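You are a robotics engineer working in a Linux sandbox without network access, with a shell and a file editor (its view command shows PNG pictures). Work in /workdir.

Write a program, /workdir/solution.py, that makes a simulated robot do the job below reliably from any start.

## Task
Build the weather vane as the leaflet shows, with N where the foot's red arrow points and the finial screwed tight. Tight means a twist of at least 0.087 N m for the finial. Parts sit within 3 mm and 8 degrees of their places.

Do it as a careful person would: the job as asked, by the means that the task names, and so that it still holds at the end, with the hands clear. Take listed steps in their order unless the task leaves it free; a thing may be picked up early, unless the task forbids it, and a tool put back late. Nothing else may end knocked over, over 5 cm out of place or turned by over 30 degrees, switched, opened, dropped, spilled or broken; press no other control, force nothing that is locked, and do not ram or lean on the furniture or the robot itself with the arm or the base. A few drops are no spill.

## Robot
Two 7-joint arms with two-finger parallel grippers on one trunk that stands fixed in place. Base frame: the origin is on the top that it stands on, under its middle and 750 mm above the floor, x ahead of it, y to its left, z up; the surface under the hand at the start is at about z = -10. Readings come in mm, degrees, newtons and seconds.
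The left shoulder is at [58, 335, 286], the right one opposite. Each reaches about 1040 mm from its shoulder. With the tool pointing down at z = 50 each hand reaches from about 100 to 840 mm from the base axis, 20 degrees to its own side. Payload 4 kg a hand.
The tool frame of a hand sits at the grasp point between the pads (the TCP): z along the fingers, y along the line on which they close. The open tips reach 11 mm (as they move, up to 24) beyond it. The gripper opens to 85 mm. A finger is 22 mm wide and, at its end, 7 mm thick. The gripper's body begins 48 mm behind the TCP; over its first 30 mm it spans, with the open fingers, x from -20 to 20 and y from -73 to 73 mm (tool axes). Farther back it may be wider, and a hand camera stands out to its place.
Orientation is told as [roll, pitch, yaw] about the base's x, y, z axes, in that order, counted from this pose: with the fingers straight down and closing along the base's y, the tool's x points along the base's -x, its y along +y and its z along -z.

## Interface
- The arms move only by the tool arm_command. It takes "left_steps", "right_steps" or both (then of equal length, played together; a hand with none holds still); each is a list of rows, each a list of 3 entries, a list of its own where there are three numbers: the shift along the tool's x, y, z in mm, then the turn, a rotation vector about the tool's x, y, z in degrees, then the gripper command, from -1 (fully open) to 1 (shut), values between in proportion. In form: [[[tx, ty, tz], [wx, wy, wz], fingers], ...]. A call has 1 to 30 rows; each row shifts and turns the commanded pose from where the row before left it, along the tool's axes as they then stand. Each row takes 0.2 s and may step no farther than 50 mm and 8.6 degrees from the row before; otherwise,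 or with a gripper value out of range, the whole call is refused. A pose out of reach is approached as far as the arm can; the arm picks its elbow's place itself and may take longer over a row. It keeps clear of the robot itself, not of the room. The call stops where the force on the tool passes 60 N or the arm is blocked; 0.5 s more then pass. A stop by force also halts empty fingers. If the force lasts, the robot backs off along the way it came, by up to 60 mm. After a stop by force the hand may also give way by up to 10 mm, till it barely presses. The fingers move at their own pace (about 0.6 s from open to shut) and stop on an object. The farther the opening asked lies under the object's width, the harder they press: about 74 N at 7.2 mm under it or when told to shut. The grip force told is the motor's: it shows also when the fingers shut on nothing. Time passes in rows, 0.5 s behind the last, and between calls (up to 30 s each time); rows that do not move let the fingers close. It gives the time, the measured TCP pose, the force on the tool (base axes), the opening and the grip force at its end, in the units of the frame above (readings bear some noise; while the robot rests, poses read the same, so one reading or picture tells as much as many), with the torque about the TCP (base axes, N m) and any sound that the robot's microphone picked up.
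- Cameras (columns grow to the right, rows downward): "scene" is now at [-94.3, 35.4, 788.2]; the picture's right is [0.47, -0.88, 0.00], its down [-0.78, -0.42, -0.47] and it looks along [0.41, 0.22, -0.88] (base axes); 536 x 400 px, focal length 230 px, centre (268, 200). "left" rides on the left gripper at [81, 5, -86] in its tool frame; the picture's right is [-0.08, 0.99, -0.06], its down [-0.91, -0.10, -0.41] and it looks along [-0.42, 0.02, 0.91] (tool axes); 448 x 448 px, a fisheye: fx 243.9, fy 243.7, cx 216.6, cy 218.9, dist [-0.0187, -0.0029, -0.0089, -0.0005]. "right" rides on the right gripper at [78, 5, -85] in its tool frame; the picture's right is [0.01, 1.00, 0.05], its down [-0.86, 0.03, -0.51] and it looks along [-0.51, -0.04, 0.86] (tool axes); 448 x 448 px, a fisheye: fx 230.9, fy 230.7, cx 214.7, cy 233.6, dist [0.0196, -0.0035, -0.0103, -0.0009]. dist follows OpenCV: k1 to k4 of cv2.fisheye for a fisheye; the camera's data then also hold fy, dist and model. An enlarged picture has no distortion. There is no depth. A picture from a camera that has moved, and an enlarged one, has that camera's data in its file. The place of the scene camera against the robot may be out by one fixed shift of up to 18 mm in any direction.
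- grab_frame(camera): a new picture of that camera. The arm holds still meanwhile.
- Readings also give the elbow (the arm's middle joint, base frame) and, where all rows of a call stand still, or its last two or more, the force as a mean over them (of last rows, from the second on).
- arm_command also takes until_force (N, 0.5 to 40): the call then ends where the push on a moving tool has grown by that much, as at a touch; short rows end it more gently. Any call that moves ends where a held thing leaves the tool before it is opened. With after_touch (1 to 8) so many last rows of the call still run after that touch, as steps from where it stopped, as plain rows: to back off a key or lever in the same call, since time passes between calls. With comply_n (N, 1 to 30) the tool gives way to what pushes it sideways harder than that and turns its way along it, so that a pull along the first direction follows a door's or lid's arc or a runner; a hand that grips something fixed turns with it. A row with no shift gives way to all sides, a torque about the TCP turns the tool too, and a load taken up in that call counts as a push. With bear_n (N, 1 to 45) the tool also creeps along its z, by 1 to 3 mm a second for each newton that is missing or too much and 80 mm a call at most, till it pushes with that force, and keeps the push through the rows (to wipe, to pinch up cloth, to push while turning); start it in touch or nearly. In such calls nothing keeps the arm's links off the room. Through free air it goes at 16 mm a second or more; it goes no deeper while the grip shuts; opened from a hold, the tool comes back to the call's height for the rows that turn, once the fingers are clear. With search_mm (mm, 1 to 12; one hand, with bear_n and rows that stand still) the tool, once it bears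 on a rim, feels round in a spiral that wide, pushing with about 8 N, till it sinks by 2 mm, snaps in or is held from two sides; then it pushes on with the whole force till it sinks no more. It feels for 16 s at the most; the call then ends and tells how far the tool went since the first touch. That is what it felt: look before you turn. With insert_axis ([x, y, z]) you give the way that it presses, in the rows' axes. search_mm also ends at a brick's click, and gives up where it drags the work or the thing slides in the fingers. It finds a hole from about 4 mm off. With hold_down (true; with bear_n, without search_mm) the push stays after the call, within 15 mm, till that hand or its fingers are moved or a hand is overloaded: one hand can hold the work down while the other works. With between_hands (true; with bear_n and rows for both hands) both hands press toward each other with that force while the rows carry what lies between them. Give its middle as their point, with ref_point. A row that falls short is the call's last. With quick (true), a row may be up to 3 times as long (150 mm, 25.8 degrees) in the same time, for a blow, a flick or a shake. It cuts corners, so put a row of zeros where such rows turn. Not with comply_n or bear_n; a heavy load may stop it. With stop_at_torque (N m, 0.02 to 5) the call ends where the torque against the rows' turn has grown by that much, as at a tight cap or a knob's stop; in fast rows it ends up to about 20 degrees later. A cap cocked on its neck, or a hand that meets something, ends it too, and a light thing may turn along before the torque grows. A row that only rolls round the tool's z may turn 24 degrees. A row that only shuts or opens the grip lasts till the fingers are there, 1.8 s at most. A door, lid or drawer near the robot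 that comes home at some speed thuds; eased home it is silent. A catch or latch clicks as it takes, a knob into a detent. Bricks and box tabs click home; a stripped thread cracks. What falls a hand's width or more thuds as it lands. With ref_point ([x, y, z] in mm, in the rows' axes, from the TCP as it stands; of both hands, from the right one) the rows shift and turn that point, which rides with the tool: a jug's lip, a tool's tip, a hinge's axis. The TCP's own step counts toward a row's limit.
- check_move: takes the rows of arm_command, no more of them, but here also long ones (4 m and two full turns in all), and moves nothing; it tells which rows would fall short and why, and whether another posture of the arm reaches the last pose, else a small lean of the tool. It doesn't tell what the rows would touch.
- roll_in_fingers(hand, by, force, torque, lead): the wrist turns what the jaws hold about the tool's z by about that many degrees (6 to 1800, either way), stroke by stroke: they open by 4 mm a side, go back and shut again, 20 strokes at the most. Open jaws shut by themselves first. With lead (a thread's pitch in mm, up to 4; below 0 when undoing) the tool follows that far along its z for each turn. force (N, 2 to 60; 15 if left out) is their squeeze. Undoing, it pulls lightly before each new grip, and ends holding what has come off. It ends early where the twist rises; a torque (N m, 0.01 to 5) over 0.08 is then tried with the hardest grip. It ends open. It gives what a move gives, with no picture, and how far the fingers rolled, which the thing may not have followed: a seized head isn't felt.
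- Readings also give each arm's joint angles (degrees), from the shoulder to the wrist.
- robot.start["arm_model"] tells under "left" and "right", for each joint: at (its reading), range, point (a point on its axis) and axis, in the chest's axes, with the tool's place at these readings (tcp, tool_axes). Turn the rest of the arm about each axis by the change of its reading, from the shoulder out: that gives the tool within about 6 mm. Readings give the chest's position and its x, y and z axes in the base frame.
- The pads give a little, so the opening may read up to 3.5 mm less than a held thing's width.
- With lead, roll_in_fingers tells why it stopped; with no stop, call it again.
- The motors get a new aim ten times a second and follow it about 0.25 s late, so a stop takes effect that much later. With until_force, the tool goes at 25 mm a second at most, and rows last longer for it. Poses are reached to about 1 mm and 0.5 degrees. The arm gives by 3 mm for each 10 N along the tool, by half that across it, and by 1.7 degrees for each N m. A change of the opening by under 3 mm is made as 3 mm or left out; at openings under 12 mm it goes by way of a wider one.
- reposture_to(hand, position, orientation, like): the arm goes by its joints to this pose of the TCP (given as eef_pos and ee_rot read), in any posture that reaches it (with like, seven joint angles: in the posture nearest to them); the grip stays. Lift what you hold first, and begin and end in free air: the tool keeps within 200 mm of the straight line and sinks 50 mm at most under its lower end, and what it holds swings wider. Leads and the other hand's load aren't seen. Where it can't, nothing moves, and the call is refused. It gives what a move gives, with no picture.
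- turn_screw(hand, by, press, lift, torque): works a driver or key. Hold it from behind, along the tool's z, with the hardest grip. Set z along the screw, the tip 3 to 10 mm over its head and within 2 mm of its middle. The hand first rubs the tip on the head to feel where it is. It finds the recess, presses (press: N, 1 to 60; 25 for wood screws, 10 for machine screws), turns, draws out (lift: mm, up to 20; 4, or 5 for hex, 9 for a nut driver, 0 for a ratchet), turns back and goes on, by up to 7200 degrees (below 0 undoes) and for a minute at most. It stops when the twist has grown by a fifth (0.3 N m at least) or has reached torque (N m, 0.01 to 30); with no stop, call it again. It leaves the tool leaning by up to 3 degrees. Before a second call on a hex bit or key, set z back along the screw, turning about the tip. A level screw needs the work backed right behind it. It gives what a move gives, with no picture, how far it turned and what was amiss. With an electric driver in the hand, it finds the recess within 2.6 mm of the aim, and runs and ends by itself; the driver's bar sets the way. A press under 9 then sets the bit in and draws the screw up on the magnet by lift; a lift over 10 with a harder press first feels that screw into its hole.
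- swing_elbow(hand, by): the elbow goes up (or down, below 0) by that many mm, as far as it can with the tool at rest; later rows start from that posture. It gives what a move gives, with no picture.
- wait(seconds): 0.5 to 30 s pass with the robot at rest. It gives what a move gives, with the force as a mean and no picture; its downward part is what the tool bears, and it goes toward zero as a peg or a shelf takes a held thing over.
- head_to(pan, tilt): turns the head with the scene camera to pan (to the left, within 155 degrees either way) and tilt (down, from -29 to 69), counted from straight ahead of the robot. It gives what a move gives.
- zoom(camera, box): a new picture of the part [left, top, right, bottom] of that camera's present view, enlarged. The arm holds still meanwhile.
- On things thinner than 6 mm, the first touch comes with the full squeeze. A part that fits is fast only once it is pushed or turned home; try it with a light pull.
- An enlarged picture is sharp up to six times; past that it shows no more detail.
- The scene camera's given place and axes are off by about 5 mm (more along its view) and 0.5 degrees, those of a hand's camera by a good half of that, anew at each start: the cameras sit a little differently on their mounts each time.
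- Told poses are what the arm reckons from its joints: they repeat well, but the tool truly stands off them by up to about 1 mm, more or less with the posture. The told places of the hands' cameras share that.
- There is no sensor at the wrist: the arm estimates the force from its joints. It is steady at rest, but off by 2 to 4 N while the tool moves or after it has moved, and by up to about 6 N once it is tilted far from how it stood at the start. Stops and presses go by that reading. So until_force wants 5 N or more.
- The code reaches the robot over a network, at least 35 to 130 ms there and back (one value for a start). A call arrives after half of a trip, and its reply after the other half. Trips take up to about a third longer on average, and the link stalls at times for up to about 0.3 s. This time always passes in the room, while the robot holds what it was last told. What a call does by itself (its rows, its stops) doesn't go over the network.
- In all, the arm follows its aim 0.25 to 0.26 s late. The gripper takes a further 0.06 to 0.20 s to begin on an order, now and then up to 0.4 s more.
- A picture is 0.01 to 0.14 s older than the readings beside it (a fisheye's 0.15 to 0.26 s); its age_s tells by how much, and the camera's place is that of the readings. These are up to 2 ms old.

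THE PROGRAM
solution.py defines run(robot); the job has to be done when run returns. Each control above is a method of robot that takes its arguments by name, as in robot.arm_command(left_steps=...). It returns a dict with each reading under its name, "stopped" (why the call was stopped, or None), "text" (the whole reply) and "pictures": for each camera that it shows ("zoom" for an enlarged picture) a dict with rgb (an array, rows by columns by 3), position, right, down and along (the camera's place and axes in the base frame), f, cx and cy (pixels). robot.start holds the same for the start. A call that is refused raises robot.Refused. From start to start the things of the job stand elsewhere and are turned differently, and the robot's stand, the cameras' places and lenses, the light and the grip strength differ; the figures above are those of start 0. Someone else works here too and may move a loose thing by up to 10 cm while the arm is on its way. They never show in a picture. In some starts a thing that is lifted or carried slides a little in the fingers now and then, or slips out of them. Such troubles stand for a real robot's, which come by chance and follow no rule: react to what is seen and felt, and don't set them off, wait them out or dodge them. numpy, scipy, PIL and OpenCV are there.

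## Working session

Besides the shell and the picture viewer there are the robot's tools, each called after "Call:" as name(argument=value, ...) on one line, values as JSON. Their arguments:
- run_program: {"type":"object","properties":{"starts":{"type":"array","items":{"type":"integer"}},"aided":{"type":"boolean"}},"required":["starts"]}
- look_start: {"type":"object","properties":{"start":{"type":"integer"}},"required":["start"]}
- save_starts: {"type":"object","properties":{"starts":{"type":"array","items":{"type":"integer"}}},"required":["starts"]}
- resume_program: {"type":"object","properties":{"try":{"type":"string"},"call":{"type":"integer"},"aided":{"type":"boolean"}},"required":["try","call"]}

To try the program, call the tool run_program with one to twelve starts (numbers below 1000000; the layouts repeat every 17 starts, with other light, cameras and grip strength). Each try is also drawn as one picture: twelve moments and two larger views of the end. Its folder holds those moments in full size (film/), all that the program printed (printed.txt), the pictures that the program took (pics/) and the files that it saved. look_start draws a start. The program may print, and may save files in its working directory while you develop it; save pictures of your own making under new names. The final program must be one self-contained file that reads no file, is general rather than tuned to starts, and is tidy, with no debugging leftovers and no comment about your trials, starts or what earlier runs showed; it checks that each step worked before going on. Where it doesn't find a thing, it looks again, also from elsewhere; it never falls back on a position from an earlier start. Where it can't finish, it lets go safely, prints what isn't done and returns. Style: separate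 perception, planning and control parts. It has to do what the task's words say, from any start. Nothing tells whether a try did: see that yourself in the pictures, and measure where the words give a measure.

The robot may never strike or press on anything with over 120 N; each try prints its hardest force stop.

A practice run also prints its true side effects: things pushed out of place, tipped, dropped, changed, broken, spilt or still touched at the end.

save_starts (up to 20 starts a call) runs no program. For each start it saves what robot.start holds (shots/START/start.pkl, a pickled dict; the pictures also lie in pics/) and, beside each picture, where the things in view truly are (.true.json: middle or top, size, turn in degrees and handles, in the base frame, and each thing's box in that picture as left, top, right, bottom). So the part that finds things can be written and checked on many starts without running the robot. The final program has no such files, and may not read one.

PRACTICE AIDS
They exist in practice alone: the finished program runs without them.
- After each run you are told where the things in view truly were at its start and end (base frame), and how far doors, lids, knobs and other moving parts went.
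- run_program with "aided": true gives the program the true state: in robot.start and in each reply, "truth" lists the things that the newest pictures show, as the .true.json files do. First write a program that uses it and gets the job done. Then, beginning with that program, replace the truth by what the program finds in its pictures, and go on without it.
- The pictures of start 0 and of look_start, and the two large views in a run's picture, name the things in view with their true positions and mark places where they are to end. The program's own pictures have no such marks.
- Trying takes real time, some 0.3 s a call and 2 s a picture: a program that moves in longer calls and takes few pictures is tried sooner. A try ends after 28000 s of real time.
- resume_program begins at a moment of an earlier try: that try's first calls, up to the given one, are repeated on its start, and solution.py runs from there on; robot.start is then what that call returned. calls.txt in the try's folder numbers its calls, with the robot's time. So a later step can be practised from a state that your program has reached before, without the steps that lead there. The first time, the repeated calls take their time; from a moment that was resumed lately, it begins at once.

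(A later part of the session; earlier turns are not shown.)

```bash
cd /workdir; cat src/d1_kinematics.py src/d2_plan.py src/d3_grasp.py
```

```text
# =============================================================================
# Planning
# =============================================================================

REST = np.array([0.0, -25, 0, 42, 0, 100, 0])   # the posture of an idle arm, drawn up over its shoulder
JOINT_MARGIN = 4.0
STRAIGHTEST_ELBOW = 14.0
ROUTE_CLEARANCE = 10.0
ARM_CLEARANCE = 12.0


@lru_cache(maxsize=None)
def hand_spheres(gap):
    """Spheres (x, y, z, radius) that cover the hand at this opening, in the tool frame."""
    tip, side = tip_reach(gap), gap / 2
    half = [(x, side + 3.5 + back / 14, tip - back, 4.5 + back / 14)
            for x in (-6.5, 0, 6.5) for back in (5, 12, 20, 29)]
    half += [(x, side + y, tip - 1, 1) for x in (-10, 10) for y in (1, 6)]
    half += [(x, side + 13, tip - 42, 12) for x in (-8, 8)]
    half += [(x, (side + 22) * (1 - t) + (44 + side * 0.4) * t, (tip - 50) * (1 - t) - (62 + side * 0.5) * t, 12)
             for x in (-5, 5) for t in (0, 0.33, 0.67, 1)]
    half += [(x, y, z, 13) for x in (-8, 8) for y, z in ((8, -60), (26, -62), (12, -82), (32, -82))]
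    half += [(-46, 7, z, 14) for z in (-94, -112)] + [(-52, 12, -89, 7)]
    half += [(62, 25, -163, 28)]
    spheres = half + [(x, -y, z, r) for x, y, z, r in half]
    spheres += [(0, 0, z, 42) for z in (-122, -150)] + [(0, 0, z, 45) for z in (-185, -220, -255)]
    spheres += [(0, 0, -305, 55), (55, 3, -116, 14), (84, 5, -100, 23), (62, 0, -163, 28)]
    return np.array(spheres, float)


class Arm:
    """One arm's kinematics. Postures are rows of seven joint angles."""

    SWIVELS = (0, 25, -25, 50, -50, 75, -75)

    def __init__(self, model, chest):
        self.limits = np.array(model["range"], float).T
        self.limits[0, 3] = STRAIGHTEST_ELBOW
        self.points = placed(chest, np.array(model["point"], float))
        self.axes = unit(np.array(model["axis"], float) @ chest[:3, :3].T)
        self.tool = shift(model["tcp"])
        self.tool[:3, :3] = Rotation.from_matrix(np.transpose(model["tool_axes"])).as_matrix()
        self.tool = chest @ self.tool
        self.points, self.axes, self.tool = (a[0] for a in self.chain(-np.array([model["at"]])))
        self.signs = np.sign(self.axes[range(7), [2, 1, 2, 1, 2, 1, 2]])
        self.shoulder = np.append(self.points[0, :2], self.points[1, 2])
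        self.upper, self.fore, self.hand = np.diff(np.append(self.points[1::2, 2], self.tool[2, 3]))
        self.rest = REST
        self.shunned = []   # postures at which something has gone wrong
        foot = self.shoulder * [1, 1, 0]
        self.column = [rod(foot, self.shoulder, 48, 45), box(shift(foot), (-52, -52, -20), (52, 52, 5))]

    def chain(self, postures):
        """Each posture's joint points, joint axes and tool pose."""
        link = np.tile(np.eye(4), (len(postures), 1, 1))
        points, axes = [], []
        for point, axis, angle in zip(self.points, self.axes, postures.T):
            points.append(link[:, :3, :3] @ point + link[:, :3, 3])
            axes.append(link[:, :3, :3] @ axis)
            joint = turn(axis, angle)
            joint[:, :3, 3] = point - joint[:, :3, :3] @ point
            link = link @ joint
        return np.stack(points, 1), np.stack(axes, 1), link @ self.tool

    def margin(self, postures):
        """The angle left to the nearest joint stop."""
        return np.minimum(postures - self.limits[0], self.limits[1] - postures).min(-1)

    def follow(self, postures, tools, rounds=4):
        """The postures that reach the tool poses by the least change, and their misses."""
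        weights = np.array([1, 1, 1, 5, 5, 5.0])
        for _ in range(rounds):
            points, axes, now = self.chain(postures)
            miss = step_between(now, tools) * weights
            rates = np.concatenate([np.radians(np.cross(axes, now[:, None, :3, 3] - points)), axes], 2) * weights
            gram = np.swapaxes(rates, 1, 2) @ rates + 0.01 * np.eye(6)
            postures = postures + np.clip(rates @ np.linalg.solve(gram, miss[..., None]), -20, 20)[..., 0]
        return postures, length(miss)

    def solve(self, tools, swivel):
        """Postures for tool poses with the elbow swivelled from its top place, for both wrist flips.

        The few mm by which the joints' axes miss one another are left out. NaN is out of reach.
        """
        span = tools[:, :3, 3] - self.hand * tools[:, :3, 2] - self.shoulder
        distance, along = length(span), unit(span)
        cosine = (distance ** 2 - self.upper ** 2 - self.fore ** 2) / (2 * self.upper * self.fore)
        bend = np.arccos(np.where(np.abs(cosine) < 1, cosine, np.nan))
        rise = np.arctan2(self.fore * np.sin(bend), self.upper + self.fore * np.cos(bend))[:, None]
        up = unit(Z - along * along[:, 2:])
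        out = np.cos(np.radians(swivel)) * up + np.sin(np.radians(swivel)) * np.cross(along, up)
        upper, hinge = np.cos(rise) * along + np.sin(rise) * out, np.cross(out, along)
        upper_axes = np.stack([np.cross(hinge, upper), hinge, upper], 2)
        fore_axes = upper_axes @ turn(Y, np.degrees(bend))[:, :3, :3]

        def both_zyz(r):
            angles = np.degrees(np.stack([np.arctan2(r[:, 1, 2], r[:, 0, 2]), np.arccos(np.clip(r[:, 2, 2], -1, 1)),
                                          np.arctan2(r[:, 2, 1], -r[:, 2, 0])], 1))
            return angles, (angles * [1, -1, 1] + [360, 180, 360]) % 360 - 180

        plain, flipped = both_zyz(upper_axes)
        shoulder = np.where(np.abs(plain[:, 2:]) < 110, plain, flipped)
        wrists = both_zyz(np.swapaxes(fore_axes, 1, 2) @ tools[:, :3, :3] @ self.tool[:3, :3].T)
        return [np.column_stack([shoulder, np.degrees(bend), wrist]) * self.signs for wrist in wrists]

    def solids(self, posture):
        """The arm as an obstacle for the other one."""
        points, _, tool = (a[0] for a in self.chain(posture[None]))
        return self.column + [rod(points[1], points[3], 62, 50), rod(points[3], points[5], 55, 45),
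                              box(tool, (-60, -75, -350), (105, 75, 25), 30)]

    def link_clearance(self, postures, solids):
        """How far the upper arm and forearm keep from the solids, and the hand from the upper arm."""
        points, _, tool = self.chain(postures)
        share = np.linspace(0.15, 1, 7)[:, None]
        upper, fore = (points[:, [a]] * (1 - share) + points[:, [b]] * share for a, b in ((1, 3), (3, 5)))
        hand = placed(tool, np.array([[0, 0, -20], [0, 35, -70], [0, -35, -70], [65, 0, -105], [45, 0, -165.0]]))
        inner = length(hand[:, :, None] - upper[:, None]).min((1, 2)) - 92
        return np.minimum(inner, clearance(np.concatenate([upper, fore], 1), np.repeat([58, 50], 7), solids))

    def reach(self, tools, solids, near, ways=None, stiffness=1.0):
        """The best posture for each tool pose and what it costs (infinite: there is none).

        `stiffness` weighs the change from the posture `near`.
        With `ways`, the tool also has to go straight along these, and the postures are those at their ends.
        """
        best, costs = np.zeros((len(tools), 7)), np.full(len(tools), np.inf)
        for swivel in self.SWIVELS:
            todo = np.flatnonzero(costs > abs(swivel) / 25 + 0.5)
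            for postures in self.solve(tools[todo], swivel):
                left, cost = todo, np.zeros(len(todo))
                for share in (0,) if ways is None else (0, 0.5, 1):
                    if share and len(left):
                        postures, misses = self.follow(postures, shift(share * ways[left]) @ tools[left])
                        cost[misses > 3] = np.inf
                    margin = self.margin(postures)
                    strain = (abs(swivel) / 25 + np.maximum(20 - margin, 0) / 8 + np.maximum(np.abs(postures[:, 0]) - 105, 0) / 12
                              + stiffness * np.abs(postures - near).max(1) / 200
                              + 4 * sum(np.abs(postures - shunned).max(1) < 35 for shunned in self.shunned))
                    good = (margin > JOINT_MARGIN) & (np.maximum(cost, strain) < costs[left])
                    room = self.link_clearance(postures[good], solids)
                    cost[good] = np.maximum(cost[good], strain[good] + (40 - room) / 10)
                    good[good] = (room > ARM_CLEARANCE) & (cost[good] < costs[left[good]])
                    left, cost, postures = left[good], cost[good], postures[good]
                best[left], costs[left] = postures, cost
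        return best, costs

    def room(self, postures, spheres, solids, floor):
        """For each posture: how far the tool's spheres and the links keep from the solids, and the spheres from the floor."""
        centres = placed(self.chain(postures)[2], spheres[:, :3])
        return np.column_stack([clearance(centres, spheres[:, 3], solids + self.column),
                                self.link_clearance(postures, solids),
                                (centres[..., 2] - spheres[:, 3]).min(1) - floor])

    def route(self, start, end, spheres, solids, floor, corridor):
        """Postures that lead clear of everything from start to end with the tool in the corridor, or None.

        Trees of free legs are grown from both ends till they meet; then corners are cut.
        """
        ends, chance = np.array([start, end]), np.random.default_rng(0)
        tight = self.room(ends, spheres, solids, floor) - 2
        places = self.chain(ends)[2][:, :3, 3]

        def furthest(a, b):
            """The posture up to which the leg from a to b is free: b itself, if all of it is."""
            leg = np.linspace(a, b, int(np.abs(b - a).max() / 1.5) + 2)
            away = np.abs(leg[:, None] - ends).max(2, keepdims=True)
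            needed = np.minimum(tight + away / 5, ROUTE_CLEARANCE + np.minimum(away / 8, 10)).min(1)
            blocked = (self.room(leg, spheres, solids, floor) < needed).any(1)
            blocked |= distance(self.chain(leg)[2][:, :3, 3], corridor) > 0
            return leg[int(0.7 * blocked.argmax())] if blocked.any() else b

        def grow(tree, aim):
            branch = min(tree, key=lambda each: length(each[-1] - aim))
            tree.append(branch + [furthest(branch[-1], aim)])
            return tree[-1]

        def some_posture(spread):
            """A posture somewhere between the ends, with the tool roughly over the straight line."""
            share = np.clip(chance.uniform(-0.3, 1.3), 0, 1)
            posture = [1 - share, share] @ ends + chance.normal(0, spread, (1, 7))
            tool = self.chain(posture)[2]
            tool[0, :3, 3] = [1 - share, share] @ places + chance.normal(0, 3 * spread, 3) + chance.uniform(0, 250) * Z
            low, high = self.limits + [[JOINT_MARGIN], [-JOINT_MARGIN]]
            return np.clip(self.follow(posture, tool, 6)[0][0], low, high)

        trees, aim = ([[start]], [[end]]), end
        for attempt in range(500):
            first = grow(trees[attempt % 2], aim)
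            second = grow(trees[1 - attempt % 2], first[-1])
            if second[-1] is first[-1]:
                break
            aim = some_posture(min(attempt / 2, 70) * chance.random())
        else:
            return None
        way = (first + second[-2::-1])[::(-1) ** attempt]
        for _ in range(4):
            ahead = [stop for a, b in zip(way, way[1:]) for stop in np.linspace(a, b, 4)[1:]]
            way = way[:1]
            while ahead:
                last = next((i for i in range(len(ahead))[::-1] if furthest(way[0], ahead[i]) is ahead[i]), 0)
                way, ahead = [ahead[last]] + way, ahead[last + 1:]
        return way[1:]


LOOSE_HEIGHT = 65.0   # no loose part stands taller than this


def transit_floor(scene):
    """The height that a travelling hand keeps above: that of whatever may stand about unseen."""
    return scene.table + (290 if scene.leaflet is None or "foot" not in scene.poses else LOOSE_HEIGHT)


def obstacles(scene, hand, *but):
    """All that a hand must keep off once the other arm is at rest."""
    return scene.solids(*but) + hand.other.arm.solids(hand.other.arm.rest)


def plan_rest(scene, hand):
    """The posture in which an idle arm waits, turned off the wall if need be."""
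    postures = REST + np.outer((0, 20, -20, 40, -40), np.eye(7)[0])
    return postures[hand.arm.room(postures, hand.spheres(scene), scene.fixtures(), scene.table).min(1).argmax()]


def plan_way(scene, hand, posture):
    """The postures by which a hand gets to a posture, or None. A load is kept as low and near as can be."""
    solids = scene.solids() + hand.other.arm.solids(hand.other.posture)
    axes = scene.poses.get("foot", np.eye(4))
    ends = placed(inverse(axes), hand.arm.chain(np.array([hand.posture, posture]))[2][:, :3, 3])
    corridors = [box(axes, ends.min(0) - leeway, ends.max(0) + leeway) for leeway in (80, 180, 2000)[0 if hand.load else 2:]]
    ways = (hand.arm.route(hand.posture, posture, hand.spheres(scene), solids, transit_floor(scene), corridor)
            for corridor in corridors)
    return next((way for way in ways if way is not None), None)


def other_bearings(bearings, direction):
    """The bearings that differ from a direction."""
    return bearings[turn(Z, bearings)[:, :2, 0] @ unit(direction[:2]) < 0.9]


def plan_views(scene, hand, target, bearings, slants, ranges, *but, aside=0):
    """(cost, posture) from which the hand's camera sees the target, the best first.

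    The camera stands at one of the bearings from the target, slanted from the vertical, and looks
    past it by the angle `aside`.
    """
    choices = np.array(list(itertools.product(bearings, slants, ranges, (0, 90, -90, 180))), float)
    bearing, slant, span, roll = choices.T
    eyes = shift(target) @ turn(Z, bearing) @ turn(Y, slant) @ shift(span[:, None] * Z) @ turn(Z, roll)
    tools = eyes @ turn(X, aside) @ turn(Y, 15) @ TOOL_DOWN @ shift(-hand.camera.mount[:3, 3])
    solids, spheres = obstacles(scene, hand), hand.spheres(scene)
    postures, costs = hand.arm.reach(tools, solids, hand.posture)
    costs += np.abs(slant - slants[0]) / 20 + np.abs(span - ranges[0]) / 100
    good = np.flatnonzero(np.isfinite(costs))
    screens = [solid for name in scene.poses if name not in but for solid in scene.solids_of(name, scene.poses[name])]
    good = good[~obstructed(eyes[good, :3, 3], target, screens + scene.fixtures() + hand.arm.column + hand.other.arm.column, 12)]
    good = good[hand.arm.room(postures[good], spheres, solids, transit_floor(scene)).min(1) > 20] if len(good) else good
    return [(costs[i], postures[i]) for i in good[np.argsort(costs[good])][:4]]


# Where a part can be pinched: the point between the pads, the line on which they close, the width there,
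# how far that point lies within the pads' edges, and how much less it is liked.
Pinch = namedtuple("Pinch", "point axis width inset cost")
PINCHES = {
    "rain cone": [Pinch((0, 0, 6.5), Y, 52, 3.4, 0)],
    "short sleeve": [Pinch((0, 0, 13), Y, 26, 7, 0), Pinch((0, 0, 16), Y, 26, 5, 1), Pinch((0, 0, 11), Z, 22, 0, 4)],
    "compass cross": [Pinch((0, 0, 19.5), Y, 26, 5.5, 0), Pinch((55, 0, 6.5), Y, 11.8, 3.6, 2)],
    "copper ball": [Pinch((0, 0, 15), Y, 36, 8, 0), Pinch((0, 0, 15), Z, 30, 0, 4)],
    "long sleeve": [Pinch((0, 0, 30), Y, 18, 9, 0), Pinch((0, 0, 28), Y, 18, 6, 0.5),
                    Pinch((0, 0, 6), Y, 18, 3.5, 4), Pinch((0, 0, 34), Y, 18, 3.5, 4), Pinch((0, 0, 20), Z, 40, 0, 4)],
    "bearing ring": [Pinch((0, 0, 6.5), Y, 28, 3.6, 0), Pinch((0, 0, 5), Z, 10, 0, 4)],
    "fish vane": [Pinch((0, 0, 15), Y, 22, 8, 0), Pinch((30, 0, 13), Z, 7, 4, 2), Pinch((0, 0, 23), X, 22, 2.5, 3),
                  Pinch((55, 0, 13), Y, 8, 4, 4), Pinch((55, 0, 13), Z, 7, 4, 4)],
    "finial": [Pinch((0, 0, 8.5), Y, 28, 5, 0), Pinch((0, 0, 11), Y, 28, 2.4, 0.5)],
    **dict.fromkeys(LETTERS, [Pinch((0, 0, 41), Y, 8, 11, 0), Pinch((0, 0, 14), X, 32, 4, 2),
                              Pinch((0, 0, 14), X, 32, 1.5, 2.7), Pinch((0, 0, 8), Y, 19.8, 0, 4),
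                              Pinch((9, 0, 28), Z, 56, 0, 7),
                              Pinch((13, 0, 52), Y, 8, 7, 12), Pinch((-13, 0, 52), Y, 8, 7, 12)]),
}
PLAY = 16.0        # the jaws open this much wider than the part
HOVER = 80.0       # a hand halts this far from a part on the table
HEADROOM = 25.0    # and holds a part this far over what it goes on
REGRASP_COST = 7.0
TIPPING = turn(Y, 63)   # a part that is upside down is turned this far and left to tip over

# The tool's pose in the part's axes, the width and cost of the pinch, and the least room that the fingers want.
Grasp = namedtuple("Grasp", "tool width cost room", defaults=[1.2])
# A hand at a part. It comes from the posture, which holds the tool off by the vector `way`.
Stance = namedtuple("Stance", "cost hand grasp pose way posture")
Move = namedtuple("Move", "cost name take put mounts")


def part_spheres(shape, pose):
    """Spheres (x, y, z, radius) that cover a part."""
    points = np.concatenate([piece * share + piece.mean(0) * (1 - share) for piece in shape.pieces for share in (1, 0.6, 0.2)])
    cells = np.unique(np.round(points / 20), axis=0, return_inverse=True)[1].ravel()
    groups = [points[cells == cell] for cell in range(cells.max() + 1)]
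    centres = np.array([(group.min(0) + group.max(0)) / 2 for group in groups])
    return np.column_stack([placed(pose, centres), [length(g - c).max() for g, c in zip(groups, centres)]])


def list_grasps(scene, name):
    """Each pinch, with the hand tilted all round and the pads on it by their middle or by a corner."""
    grasps = []
    for point, axis, width, inset, cost in PINCHES[name]:
        width *= scene.scale
        frame = shift(np.multiply(point, scene.scale)) @ turn(np.cross(Y, axis), 90)
        options = list(itertools.product(range(-180, 180, 9), (0, 180), sorted({0, 11 - inset, inset - 11})))
        tools = np.array([frame @ turn(Z, flip) @ turn(Y, tilt) @ TOOL_DOWN @ shift((across, 0, inset - tip_reach(width)))
                          for tilt, flip, across in options])
        spheres = hand_spheres(round(width + 8))
        centres, radii = placed(tools, spheres[:, :3]), spheres[:, 3]
        free = np.maximum(clearance(centres, radii, scene.solids_of(name, np.eye(4))),
                          (scene.shapes[name].outside(centres).min(2) - radii).min(1)) > 1
        grasps += [Grasp(tool, width, cost + abs(across) / 20) for tool, (_, flip, across), ok in zip(tools, options, free)
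                   if ok and not (flip and name in ROUND)]
    return grasps


def mounting_rise(scene, name):
    """How far above its place a part is free of what it goes on."""
    carrier, place = STEPS[name]
    return ((SPINDLE_TOP if carrier == "foot" else TENON_TOP) - place[2, 3]) * scene.scale


def rise_left(scene, name, pose):
    """How far a part that is caught on its carrier has to rise to be free; None if it isn't there."""
    offset = (pose - scene.goal(name))[:3, 3] if STEPS[name][0] in ["foot"] + scene.mounted else np.full(3, np.inf)
    return max(mounting_rise(scene, name) - offset[2], HOVER - HEADROOM) if length(offset[:2]) < 5 else None


def crowding(tools, spheres, table, vane, solids, least):
    """What it costs to have a hand at each of these poses, for want of room; infinite where it has less than the least."""
    centres, radii = placed(tools, spheres[:, :3]), spheres[:, 3]
    height, fingers = centres[..., 2] - radii - table, radii < 7
    close = np.minimum(height[:, fingers].min(1), clearance(centres[:, fingers], radii[fingers], vane))
    wide = np.minimum.reduce([height[:, ~fingers].min(1), clearance(centres[:, ~fingers], radii[~fingers], vane),
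                              clearance(centres, radii, solids)])
    cost = np.maximum(16 - wide, 0) ** 2 / 50 + np.maximum(7 - wide, 0) ** 2 / 4
    return np.where((close > least) & (wide > 2 * least), cost, np.inf)


def ways_out(tools, rise):
    """How tools can leave with a part, as (cost, ways): straight up; from the table also backward, or nearly level."""
    upward, backward = np.tile(Z, (len(tools), 1)), -tools[:, :3, 2]
    if rise:
        return [(0, (rise + HEADROOM) * upward)]
    return [(0, HOVER * upward), (1, HOVER * unit(backward + 0.2 * Z)),
            (5, HOVER * unit(unit(backward * (X + Y)) + 0.15 * Z))]


def plan_stances(scene, hand, name, pose, grasps, rise=None, near=None):
    """For each grasp, the hand's best stance at a part: on the table, or on its carrier if its rise is given.

    `near` is the posture from or to which the part is carried.
    """
    near, stiffness = (hand.posture, 1) if near is None else (near, 3)
    poses = pose @ symmetries(name)
    owners = np.repeat(np.arange(len(grasps)), len(poses))
    tools = np.concatenate([poses @ grasp.tool for grasp in grasps])
    widths = np.array([grasp.width for grasp in grasps])[owners]
    gaze = np.degrees(np.arccos(tools[:, 2, :3] @ unit(hand.camera.mount[:3, 3] - 20 * Z)))
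    costs = np.array([grasp.cost for grasp in grasps])[owners] + ((180 - lean(tools)) / 70) ** 2 + np.maximum(gaze - 45, 0) / 20
    costs += np.where((np.abs(tools[:, 2, 1]) > 0.35) | (tools[:, 2, 2] > 0.05), np.inf, 30 * tools[:, 2, 1] ** 2)
    if name == "finial" and rise:
        costs[(lean(tools) < 175) | (length((tools - pose)[:, :2, 3]) > 2.5)] = np.inf
    others = obstacles(scene, hand, name, "foot", *scene.mounted) + hand.arm.column
    vane, all_solids = scene.vane(name), obstacles(scene, hand, name)
    load = part_spheres(scene.shapes[name], pose)
    best = [Stance(np.inf, hand, grasp, None, None, None) for grasp in grasps]
    for extra, ways in ways_out(tools, rise):
        total = np.where(costs + extra < np.array([s.cost for s in best])[owners], costs + extra, np.inf)
        for share, width in itertools.product((0, 1, 0.15, 0.35, 0.65), set(widths)):
            left = np.flatnonzero(np.isfinite(total) & (widths == width))
            for gap in (width + PLAY, width + 2)[:1 + (share == 0)]:
                squeeze = crowding(shift(share * ways[left]) @ tools[left], hand_spheres(round(gap)),
                                   scene.table, vane, others, grasps[0].room)
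                total[left] = np.maximum(total[left], costs[left] + extra + squeeze)
            for solids in (others, [] if rise else vane[1:]):
                room = clearance(load[:, :3] + share * ways[left, None], load[:, 3], solids)
                total[left[room < min(3, clearance(load[None, :, :3], load[:, 3], solids)[0] - 1)]] = np.inf
        left = np.flatnonzero(np.isfinite(total))
        postures, effort = hand.arm.reach(tools[left], all_solids, near, ways[left], stiffness)
        for index, cost, posture in zip(left, total[left] + effort, postures):
            if cost < best[owners[index]].cost:
                best[owners[index]] = Stance(cost, hand, grasps[owners[index]], poses[index % len(poses)], ways[index], posture)
    return best


def staging_poses(scene, hands, name):
    """Poses on free spots of the table in which a part can be put down to be taken anew."""
    spots = table_grid(scene.poses["foot"][:3, 3], 700, 20).reshape(-1, 3)
    spots = spots[scene.on_table(spots, scene.shapes[name].radius + 90)]
    tall = scene.fixtures() + scene.vane(name) + [solid for hand in hands for solid in hand.arm.column]
    room = np.min([distance(spots + 15 * Z, solid) for solid in scene.solids(name)], 0) - scene.shapes[name].radius
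    air = np.min([distance(spots + 90 * Z, solid) for solid in tall], 0)
    worth = np.where(room > 20, np.minimum(room, 100) + np.minimum(air, 200) / 2, -np.inf)
    worth -= length(spots - scene.poses["foot"][:3, 3]) / 10 + np.maximum(100 - spots[:, 0], 0)
    strain = [np.maximum(np.abs(length((spots - hand.arm.shoulder)[:, :2]) - 500) - 100, 0) / 3 for hand in hands]
    chosen = {np.argmax(worth - each) for each in strain + [sum(strain)]}
    rotations = list(turn(Z, np.arange(0, 360 / len(symmetries(name)), 45)))
    before = scene.poses.get(name, scene.last_seen.get(name))
    if lean(before) > 45:
        rest = max(resting_turns(name), key=lambda each: (each @ symmetries(name))[:, 2].dot(before[2]).max())
        rotations += list(turn(Z, np.arange(0, 360, 60)) @ rest)
    if lean(before) > 135:
        rotations += list(turn(Z, np.arange(0, 360, 30)) @ TIPPING)
    return [scene.resting(name, rotation, spots[index]) for index in chosen for rotation in rotations]


def plan_move(scene, hands, name, aside=False):
    """The next move of a part, from the table or the hand that holds it, toward its place or just aside; or None."""
    def stances(pose, rise=None, hands=hands, grasps=list_grasps(scene, name), near=None):
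        return [stance for hand in hands for stance in plan_stances(scene, hand, name, pose, grasps, rise, near)]

    def cheapest(takes, puts, onward):
        take, put = min(zip(takes, puts), key=lambda pair: pair[0].cost + pair[1].cost)
        return Move(take.cost + put.cost + onward, name, take, put, onward == 0)

    holder = next((hand for hand in hands if hand.load == name), None)
    held = dict(hands=[holder], grasps=[Grasp(inverse(holder.hold), holder.width, 0, 0)], near=holder.posture) if holder else {}
    start = None if holder else (scene.poses[name], rise_left(scene, name, scene.poses[name]))
    takes = [Stance(0, holder, None, None, None, None)] if holder else stances(*start)
    if aside:
        moves = [cheapest(takes, stances(stage, **held), REGRASP_COST) for stage in staging_poses(scene, hands, name)]
    else:
        goal = scene.goal(name), mounting_rise(scene, name)
        moves = [cheapest(takes, stances(*goal, **held), 0)]
        if moves[0].cost > min(take.cost for take in takes) + REGRASP_COST + 3:
            stages, mountings = staging_poses(scene, hands, name), stances(*goal)
            options = [stances(stage) for stage in stages]
            last_moves = [cheapest(option, mountings, REGRASP_COST).cost for option in options]
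            for stage, option, last in zip(stages, options, last_moves):
                onward = min(last, *(cheapest(option, *later).cost + REGRASP_COST for later in zip(options, last_moves)))
                moves.append(cheapest(takes, stances(stage, **held) if holder else option, onward))
    move = min(moves, key=lambda each: each.cost)
    if np.isinf(move.cost):
        return None
    return move if holder else move._replace(
        take=stances(*start, [move.take.hand], [move.take.grasp], move.put.posture)[0])


def taking_cost(scene, hands, name):
    return min(stance.cost for hand in hands
               for stance in plan_stances(scene, hand, name, scene.poses[name], list_grasps(scene, name)))


def parts_to_be_covered(scene, hands, name):
    """The loose parts that this one, at its place, would touch or make hard to take."""
    later = copy(scene)
    later.poses, later.mounted = {**scene.poses, name: scene.goal(name)}, scene.mounted + [name]
    spheres = part_spheres(scene.shapes[name], scene.goal(name))
    for part in later.loose_parts(later.middle(name), scene.shapes[name].radius + 110):
        room = clearance(spheres[None, :, :3], spheres[:, 3], scene.solids_of(part, scene.poses[part]))[0]
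        if room < 2 or name not in ROUND and taking_cost(later, hands, part) > taking_cost(scene, hands, part) + 3:
            yield part


def parts_in_the_way(scene, hands, name):
    """The loose parts that keep this one from being taken or mounted."""
    neighbours = scene.loose_parts(scene.middle(name), scene.shapes[name].radius + 80)
    neighbours += scene.loose_parts(scene.goal(name)[:3, 3], 160)
    cleared = copy(scene)
    cleared.poses = dict(scene.poses)
    for part in neighbours:
        if part != name and cleared.poses.pop(part, None) is not None and plan_move(cleared, hands, name):
            yield part


def plan_step(scene, hands, name):
    """The next move for a step of the leaflet, or None. Other parts are moved aside first if need be."""
    load = next((hand.load for hand in hands if hand.load), None)
    if load:
        return plan_move(scene, hands, load, aside=load != name) or plan_move(scene, hands, load, aside=True)
    if name not in scene.poses:
        return None
    parts = itertools.chain(parts_to_be_covered(scene, hands, name), [name], parts_in_the_way(scene, hands, name))
    return next(filter(None, (plan_move(scene, hands, part, aside=part != name) for part in parts)), None)
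```

```bash
cd /workdir; cat src/e1_control.py src/f1_lookout.py; cat dev/build.py
```

```text
# =============================================================================
# Control
# =============================================================================

FULL_OPENING = 85.0


class Setback(Exception):
    """A step has not worked."""


class Link:
    """The robot's controls, with the newest readings kept."""

    def __init__(self, robot):
        self.robot, self.readings = robot, dict(robot.start)

    def call(self, control, **arguments):
        try:
            reply = getattr(self.robot, control)(**arguments)
        except self.robot.Refused as refusal:
            raise Setback(f"{control} was refused: {refusal}") from refusal
        self.readings.update(reply)
        return reply


class Camera:
    """The scene camera, or that of a hand."""

    def __init__(self, link, name, hand=None):
        self.link, self.name, self.hand = link, name, hand
        self.correction = np.eye(4)
        self.last = None
        self.wide()
        self.mount = inverse(hand.pose) @ self.last.told if hand else None

    def develop(self, data):
        covers = [(hand_shape(round(min(self.hand.gap, FULL_OPENING))), self.hand.pose)] if self.hand else []
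        return Picture(data, self.correction, covers)

    def wide(self):
        self.last = self.develop(self.link.call("grab_frame", camera=self.name)["pictures"][self.name])
        return self.last

    def close_up(self, points, margin):
        """An enlarged picture of the points and so many mm round them."""
        pose = (self.hand.pose @ self.mount if self.hand else self.last.told) @ self.correction
        local = placed(inverse(pose), np.reshape(points, (-1, 3)))
        pixels = self.last.project(local, self.last.pose)
        border = self.last.focal * margin / length(local)[:, None]
        size = self.last.size
        low, high = np.clip([(pixels - border).min(0), (pixels + border).max(0)], 0, size)
        half = size / 2 * np.clip(((high - low) / size).max(), 1 / 6, 0.5)
        middle = np.clip((low + high) / 2, half, size - half)
        frame = np.concatenate([middle - half, middle + half]).round(1).tolist()
        return self.develop(self.link.call("zoom", camera=self.name, box=frame)["pictures"]["zoom"])


class Hand:
    """One arm with its gripper and camera.

    `load` names the part that it holds. `hold` is that part's pose in the tool, `width` its width there
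    and `slide` how far it has slid down since it was taken.
    """

    def __init__(self, link, side):
        self.link, self.side, self.other = link, side, None
        chest = shift(link.readings["chest position"])
        chest[:3, :3] = np.transpose(link.readings["chest axes"])
        self.arm = Arm(link.readings["arm_model"][side], chest)
        self.aim, self.opening = self.pose, FULL_OPENING
        self.load = self.hold = self.width = self.slide = None
        self.camera = Camera(link, side, self)

    def reading(self, name):
        return np.array(self.link.readings[f"{self.side}_{name}"], float)

    @property
    def pose(self):
        pose = shift(self.reading("eef_pos"))
        pose[:3, :3] = Rotation.from_euler("xyz", self.reading("ee_rot"), degrees=True).as_matrix()
        return pose @ TOOL_DOWN

    @property
    def posture(self):
        return self.reading("joint angles")

    @property
    def gap(self):
        return float(self.reading("finger_gap"))

    @property
    def pinches(self):
        """Whether the jaws press on something between them."""
        return self.reading("finger_force") > 1.5 and self.gap > 2

    def spheres(self, scene):
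        """Spheres in the tool frame that cover the hand and its load."""
        own = hand_spheres(round(self.width if self.load else min(self.gap, FULL_OPENING)))
        return own if self.load is None else np.concatenate([own, part_spheres(scene.shapes[self.load], self.hold)])

    def reposture(self, posture):
        """Has the robot take the arm to a posture. Returns its reply, or None if it refuses."""
        tool = self.arm.chain(posture[None])[2][0]
        angles = Rotation.from_matrix((tool @ TOOL_DOWN)[:3, :3]).as_euler("xyz", degrees=True)
        with suppress(Setback):
            reply = self.link.call("reposture_to", hand=self.side, position=tool[:3, 3].tolist(),
                                   orientation=angles.tolist(), like=posture.tolist())
            self.aim = self.pose if reply["stopped"] else tool
            return reply
        return None

    def travel(self, start, end):
        """Goes by the joints from one posture to the next, in legs so short that the tool hardly swings out.

        Close by its own columns the robot moves by rows only. An arm that meets something goes back.
        """
        halfway, span = (start + end) / 2, np.abs(end - start).max()
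        first, middle, last = self.arm.chain(np.array([start, halfway, end]))[2]
        swing = (middle - (first + last) / 2)[:3, 3]
        reply = self.reposture(end) if span < 100 and length(swing) < 100 and swing[2] > -25 else None
        if reply is None and span > 12:
            self.travel(start, halfway)
            self.travel(halfway, end)
        elif reply["stopped"] if reply else self.feel(last, 5, 15):
            if not self.load or self.pinches:
                self.reposture(start)
            raise Setback(f"the {self.side} arm has been stopped on its way")
        elif np.abs(end - self.posture).max() > 35:
            _say("astray", start, end, self.posture, bool(reply))  #DBG
            raise Setback(f"the {self.side} arm has left its way")

    def play(self, steps, **options):
        """Plays these steps (shift and turn in the tool's axes) with the jaws at their opening."""
        fingers = float(np.clip(1 - 2 * self.opening / FULL_OPENING, -1, 1))
        rows = [[step[:3].tolist(), step[3:].tolist(), fingers] for step in steps]
        reply = self.link.call("arm_command", **{f"{self.side}_steps": rows}, **options)
        if reply["stopped"] or options.keys() & {"bear_n", "comply_n"}:
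            self.aim = self.pose
        return reply["stopped"]

    def glide(self, target, stride=20, **options):
        """Goes straight to the target. Returns whether it has been stopped short."""
        poses = between(self.aim, target, stride, 6)
        for first in range(0, len(poses), 30):
            way = np.array([self.aim] + poses[first:first + 30])
            self.aim = way[-1]
            if self.play(step_between(np.eye(4), inverse(way[:-1]) @ way[1:]), **options):
                return True
        return False

    def feel(self, target, stride, force):
        """Goes gently toward the target and eases off if it meets this force. Returns whether it has."""
        if self.glide(target, stride, until_force=force):
            return True
        is_held_back = length((self.pose - self.aim)[:3, 3]) > 4
        if is_held_back:
            self.glide(self.pose)
        return is_held_back

    def grip(self, opening):
        self.opening = opening
        self.play(np.zeros((1, 6)))

    def loosen(self):
        self.grip(self.width + PLAY - 4)

    def release(self):
        self.loosen()
        self.load = None

    def press(self, force, **options):
        """Pushes straight down with this force. Returns why that has ended early, or None."""
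        return self.play(np.zeros((8, 6)), bear_n=force, insert_axis=(-self.pose[2, :3]).tolist(), **options)

    def withdraw(self, target):
        """Goes gently back to the target. A load that is stuck is left where it is."""
        if self.feel(target, 5, 20):
            if self.load and self.pinches:
                self.loosen()
            self.feel(target, 5, 20)

    def wind(self, sense, force):
        """Rolls the tool about its z (sense 1 or -1) as far as the wrist goes, pushing with this force."""
        _, axes, tool = (a[0] for a in self.arm.chain(self.posture[None]))
        room = self.arm.limits[1, 6] - 12 - sense * (axes[6] @ tool[:3, 2]) * self.posture[6]
        self.play(np.tile([0, 0, 0, 0, 0, sense * room / 24], (24, 1)), bear_n=force)

    def screw(self, degrees, pitch, torque):
        """Turns what is between the jaws along its thread. Returns why that has ended early, or None."""
        reply = self.link.call("roll_in_fingers", hand=self.side, by=degrees, force=25, torque=torque, lead=pitch)
        self.aim, self.opening = self.pose, self.gap
        return reply["stopped"]

    def settle(self, seconds=0.5):
        """Lets the arm come to rest, so that a picture and the readings agree."""
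        self.link.call("wait", seconds=seconds)


# =============================================================================
# The job
# =============================================================================

# Views that tell the kit's size apart from the cameras' places: bearing, slant, range and angle aside.
FOOT_VIEWS = ((0, 15, 400, 0), (60, 55, 230, 0), (60, 40, 350, 28), (0, 65, 230, 0), (0, 35, 300, -28),
              (-60, 55, 230, 0), (-60, 40, 350, -28), (-90, 20, 330, 28), (90, 10, 520, 0))


class Lookout:
    """Moves the cameras about and keeps the scene up to date."""

    def __init__(self, link, hands, scene):
        self.link, self.hands, self.scene = link, hands, scene
        self.head = Camera(link, "scene")
        self.chance = np.random.default_rng(0)   # varies the views from one search to the next

    def lead(self, hand, posture):
        """Takes a hand along a clear way to a posture, which is shunned from then on if that fails."""
        hand.arm.shunned.append(posture)
        way = plan_way(self.scene, hand, posture)
        if way is None:
            raise Setback(f"the {hand.side} arm has no clear way")
        for stop in way:
            hand.travel(hand.posture, stop)
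        hand.arm.shunned.pop()

    def park(self, hand):
        if np.abs(hand.posture - hand.arm.rest).max() > 15:
            self.lead(hand, hand.arm.rest)

    def go(self, hand, posture):
        """Takes a hand to a posture, with the other arm out of the way."""
        self.park(hand.other)
        self.lead(hand, posture)

    def view(self, hands, target, bearings, slants, ranges, *but, aside=0):
        """Brings one of the hands' cameras to bear on the target. Returns that hand, or None."""
        options = [(cost + np.abs(hand.other.posture - hand.other.arm.rest).max() / 200, hand, posture) for hand in hands
                   for cost, posture in plan_views(self.scene, hand, target, bearings, slants, ranges, *but, aside=aside)]
        for _, hand, posture in sorted(options, key=lambda option: option[0])[:3]:
            with suppress(Setback):
                self.go(hand, posture)
                hand.settle()
                return hand
        return None

    def get_bearings(self):
        """Finds the leaflet and the foot, and measures the table, the kit's size and the cameras on the foot."""
        scene = self.scene
        for hand in sorted(self.hands, key=lambda h: h.pose[1, 3] * h.arm.shoulder[1]):
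            with suppress(Setback):
                self.lead(hand, np.append(hand.posture[0], REST[1:]))
        for pan, tilt in ((0, 52), (25, 50), (-25, 50), (10, 40), (-10, 62), (50, 50), (-50, 50)):
            self.link.call("head_to", pan=pan, tilt=tilt)
            overview = self.head.wide()
            scene.leaflet = locate_leaflet(overview, scene.table, overview.eye, doubt=45)
            sightings = (find_foot(self.head.close_up([spot, spot + 100 * Z], 130), scene, spot)
                         for spot in red_spots(overview, scene))
            sighting = next(filter(None, sightings), None)
            if sighting and scene.leaflet is not None:
                break
        else:
            raise Setback("the foot and the leaflet are not both in sight")
        seeming_pose, seeming_scale = sighting
        scene.poses["foot"] = seeming_pose
        for hand in self.hands:
            hand.arm.rest = plan_rest(scene, hand)
        self.measure_foot()
        eye = scene.poses["foot"][:3, 3] + (overview.eye - seeming_pose[:3, 3]) * scene.scale / seeming_scale
        scene.leaflet = locate_leaflet(overview, scene.table, eye, doubt=10) or scene.leaflet

    def measure_foot(self):
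        scene, views = self.scene, []
        for hand in self.hands:
            home = np.degrees(np.arctan2(*(hand.arm.shoulder - scene.poses["foot"][:3, 3])[1::-1]))
            for side, slant, span, aside in FOOT_VIEWS:
                target = scene.poses["foot"][:3, 3] + 90 * Z
                if not self.view([hand], target, home + side + np.arange(-30, 31, 15), slant + np.array([0, -10, 10]),
                                 (span, span + 50, span + 110), "foot", aside=aside):
                    continue
                close = hand.camera.close_up(placed(scene.poses["foot"], scene.shapes["foot"].corners), 15 if views else 45)
                sighting = find_foot(close, scene, scene.poses["foot"][:3, 3])
                if sighting:
                    scene.poses["foot"] = sighting[0]
                    views.append((hand.side, close))
        if not views:
            raise Setback("the hands' cameras don't see the foot")
        foot, scale, corrections, supports = calibrate(views, scene.poses["foot"], 3.0)
        for hand in self.hands:
            if sum(good > LIKELY for (side, _), good in zip(views, supports) if side == hand.side) < 3:
                raise Setback(f"the {hand.side} camera can't be measured on the foot")
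            hand.camera.correction = corrections[hand.side]
        scene.poses["foot"], scene.table = foot, foot[2, 3]
        scene.resize(scale)

    def search(self, names, looks):
        """Looks over the table till these parts are in the scene: where they were last, and where it has looked least."""
        scene = self.scene
        grid = table_grid(scene.poses["foot"][:3, 3], 810, 30)
        traces = [scene.middle(name, scene.last_seen[name]) for name in names if name in scene.last_seen]
        promise = scene.on_table(grid) * (0.02 + sum(np.exp(-length((grid - trace)[..., :2]) / 130) for trace in traces))
        for solid in scene.fixtures() + [solid for hand in self.hands for solid in hand.arm.column]:
            promise[distance(grid + 20 * Z, solid) < 10] = 0
        for look in range(looks):
            if all(name in scene.poses for name in names):
                return
            target = grid.reshape(-1, 3)[(promise * cv2.GaussianBlur(promise, (0, 0), 5, borderType=cv2.BORDER_CONSTANT)).argmax()]
            hand = self.view(self.hands, target + 20 * Z, np.arange(0, 360, 30) + self.chance.uniform(0, 30),
                             self.chance.permutation([15, 30, 45]) if look > 2 else (15, 30, 45), (430, 350, 280))
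            promise[length(grid - target) < 70] *= 0.3
            if hand:
                picture = hand.camera.wide()
                points = grid.reshape(-1, 3)
                seen = picture.shows(points) & (unit(picture.eye - points)[:, 2] > 0.6)
                seen[seen] = ~obstructed(picture.eye, points[seen], self.screens(hand), 15)
                promise[seen.reshape(promise.shape)] *= 0.1
                self.take_stock(hand, picture, set(names))

    def screens(self, hand):
        """All known things that may stand before the table, seen from this hand."""
        return self.scene.solids() + hand.other.arm.solids(hand.other.posture) + hand.arm.solids(hand.posture)[:-1]

    def candidates(self, spot, size):
        """The parts up to this size that may be at a spot: those missing, and those that can have been moved there."""
        scene = self.scene
        names = [name for name in STEPS if name not in scene.poses] + scene.loose_parts(spot, 130)
        return [name for name in names if scene.shapes[name].radius < size and all(name != hand.load for hand in self.hands)]

    def take_stock(self, hand, picture, wanted):
        """Enters what a wide picture newly shows, till the wanted parts are all found."""
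        scene, tried, doubtful = self.scene, [], []
        while len(tried) < 24:
            suspects = [findings[0] for findings, _ in doubtful]
            missing = wanted - set(scene.poses) - {each.name for each in suspects if each.support > SURE}
            solids = self.screens(hand) + [solid for each in suspects for solid in scene.solids_of(each.name, each.pose)]
            spots = unexplained_spots(picture, scene, solids)
            spots += [spot for name in missing if scene.is_lost(name) for spot in hiding_spots(picture, scene, name)]
            spots = [(spot, radius) for spot, radius in spots
                     if unit(picture.eye - spot)[2] > 0.55 and all(length(spot - old) > 15 for old in tried)]
            if not (spots and missing):
                break
            spot, radius = spots[0]
            tried.append(spot)
            close = hand.camera.close_up(spot, radius + 30)
            findings = identify(close, scene, spot, self.candidates(spot, 2 * radius + 25))
            if findings and is_beyond_doubt(close, scene, findings[0]):
                scene.enter(findings[0].name, findings[0].pose)
            elif findings:
                doubtful.append((findings, close))
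        checked = []
        for findings, close in sorted(doubtful, key=lambda each: -merit(each[0][0])):
            middle = scene.middle(findings[0].name, findings[0].pose)
            if wanted - set(scene.poses) and all(length(middle - old) > 20 for old in checked):
                checked.append(middle)
                self.look_closer(findings, close)

    def look_closer(self, findings, picture):
        """Looks at a doubtful thing from other sides, and enters it if two pictures agree on it."""
        scene = self.scene
        for _ in range(2):
            name, pose = findings[0][:2]
            middle, bearings, slants = scene.middle(name, pose), np.arange(0, 360, 20), (40, 30, 50)
            if name in LETTERS and abs(pose[2, 1]) < 0.5:
                bearings, slants = bearings[np.abs(turn(Z, bearings)[:, :3, 0] @ pose[:3, 1]) > 0.8], (45, 38, 55)
            bearings = other_bearings(bearings, picture.eye - middle)
            hand = self.view(self.hands, middle + 15 * Z, bearings, slants, (260, 210, 330, 400), *scene.loose_parts(middle, 0))
            if hand is None:
                return
            names = self.candidates(middle, 130)
            close = hand.camera.close_up(middle, 25 + max((scene.shapes[each].radius for each in names), default=0))
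            again = identify(close, scene, flattened(middle, close.eye, scene.table), names, 12)
            if not again:
                return
            best = again[0] if is_beyond_doubt(close, scene, again[0]) else cross_check([close, picture], scene, again + findings)
            if best and is_legible(close, best) and best.name not in scene.mounted:
                return scene.enter(best.name, scene.settled(best.name, best.pose))
            findings, picture = again, close

    def inspect(self, name):
        """Looks from the side for a part on its carrier. Enters where it is, and returns whether that is its place."""
        scene, rise, goal = self.scene, mounting_rise(self.scene, name), self.scene.goal(name)
        corners, middle = placed(goal, scene.shapes[name].corners), scene.middle(name, goal)
        bearings = np.arange(0, 360, 15)
        if name in LETTERS:
            bearings = bearings[np.abs(turn(Z, bearings)[:, :3, 0] @ goal[:3, 1]) > 0.5]
        scene.poses[name] = goal
        for _ in range(4):
            hand = self.view(self.hands, middle, bearings, (60, 50, 70), (240, 300, 380), name, "foot", *scene.mounted)
            if hand is None:
                break
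            findings = []
            for height in (3, rise):
                if not findings or findings[0].support < SURE:
                    picture = hand.camera.close_up([corners, corners + height * Z], 14)
                    findings.append(find_on_carrier(picture, scene, name, height))
            finding = max(findings, key=lambda each: each.support)
            is_there = is_home(finding.pose, goal)
            if finding.support > (LIKELY if is_there else PLAIN) and finding.match.share_shown > 0.5:
                scene.poses[name] = goal @ turn(Z, heading(inverse(goal) @ finding.pose)) if is_there else finding.pose
                return is_there
            bearings = other_bearings(bearings, picture.eye - middle)
        scene.remove(name)
        return False


"""build.py [final | test-file]: joins src into solution.py"""
import sys,glob,os
s=''.join(open(f).read() for f in sorted(glob.glob('/workdir/src/*.py'))).rstrip()+'\n'
if sys.argv[1:]!=['final']:
    for f in sys.argv[1:]: s+='\n'+open(f).read()
    x=open('/workdir/dev/extra.py').read() if os.path.exists('/workdir/dev/extra.py') else ''
    s+=open('/workdir/dev/trace.py').read().replace('exec(_EXTRA)',x)
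else: s='\n'.join(l for l in s.split('\n') if '#DBG' not in l)
compile(s,'solution.py','exec'); open('/workdir/solution.py','w').write(s); print(len(s.split('\n')),'lines')
```

```bash
cd /workdir; ls shots | wc -l; ls shots | sort -n | tr '\n' ' '; echo; cat dev/ed.py; awk 'length>120{c++} END{print c}' src/*.py; awk 'length>120{print FILENAME":"FNR": "length}' src/*.py | tr '\n' ' '
```

```text
37
0 1 2 3 4 5 6 7 8 9 10 11 12 13 14 15 16 17 18 19 20 21 22 23 24 25 26 27 28 29 30 31 32 33 34 51 68 
def sub(f,a,b,n=1):
    f='/workdir/src/'+f if '/' not in f else f
    import glob; f=glob.glob(f+'*')[0]
    s=open(f).read(); assert s.count(a)>=1 and (n==0 or s.count(a)==n),(f,s.count(a),a); open(f,'w').write(s.replace(a,b))
def cut(f,a,b,new=''):
    import glob; f=glob.glob('/workdir/src/'+f+'*')[0]
    s=open(f).read(); i=s.index(a); j=s.index(b,i+1) if b else len(s); open(f,'w').write(s[:i]+new+s[j:])
def add(f,new):
    import glob; f=glob.glob('/workdir/src/'+f+'*')[0]; open(f,'a').write(new)
36
src/b1_shapes.py:110: 127 src/b2_scene.py:5: 125 src/b2_scene.py:6: 125 src/c1_fit.py:42: 121 src/c1_fit.py:107: 124 src/c1_fit.py:126: 125 src/c1_fit.py:133: 125 src/c1_fit.py:159: 122 src/c2_find.py:71: 124 src/c2_find.py:113: 121 src/c2_find.py:119: 121 src/c2_find.py:160: 131 src/c2_find.py:168: 124 src/c2_find.py:192: 122 src/d1_kinematics.py:137: 130 src/d1_kinematics.py:149: 126 src/d2_plan.py:25: 125 src/d2_plan.py:51: 129 src/d3_grasp.py:35: 127 src/d3_grasp.py:49: 122 src/d3_grasp.py:55: 123 src/d3_grasp.py:73: 123 src/d3_grasp.py:103: 128 src/d3_grasp.py:126: 128 src/d3_grasp.py:161: 128 src/d3_grasp.py:174: 121 src/f1_lookout.py:39: 121 src/f1_lookout.py:40: 122 src/f1_lookout.py:82: 124 src/f1_lookout.py:98: 122 src/f1_lookout.py:102: 121 src/f1_lookout.py:108: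 131 src/f1_lookout.py:128: 125 src/f1_lookout.py:136: 121 src/f1_lookout.py:167: 128 src/f1_lookout.py:175: 130 
```

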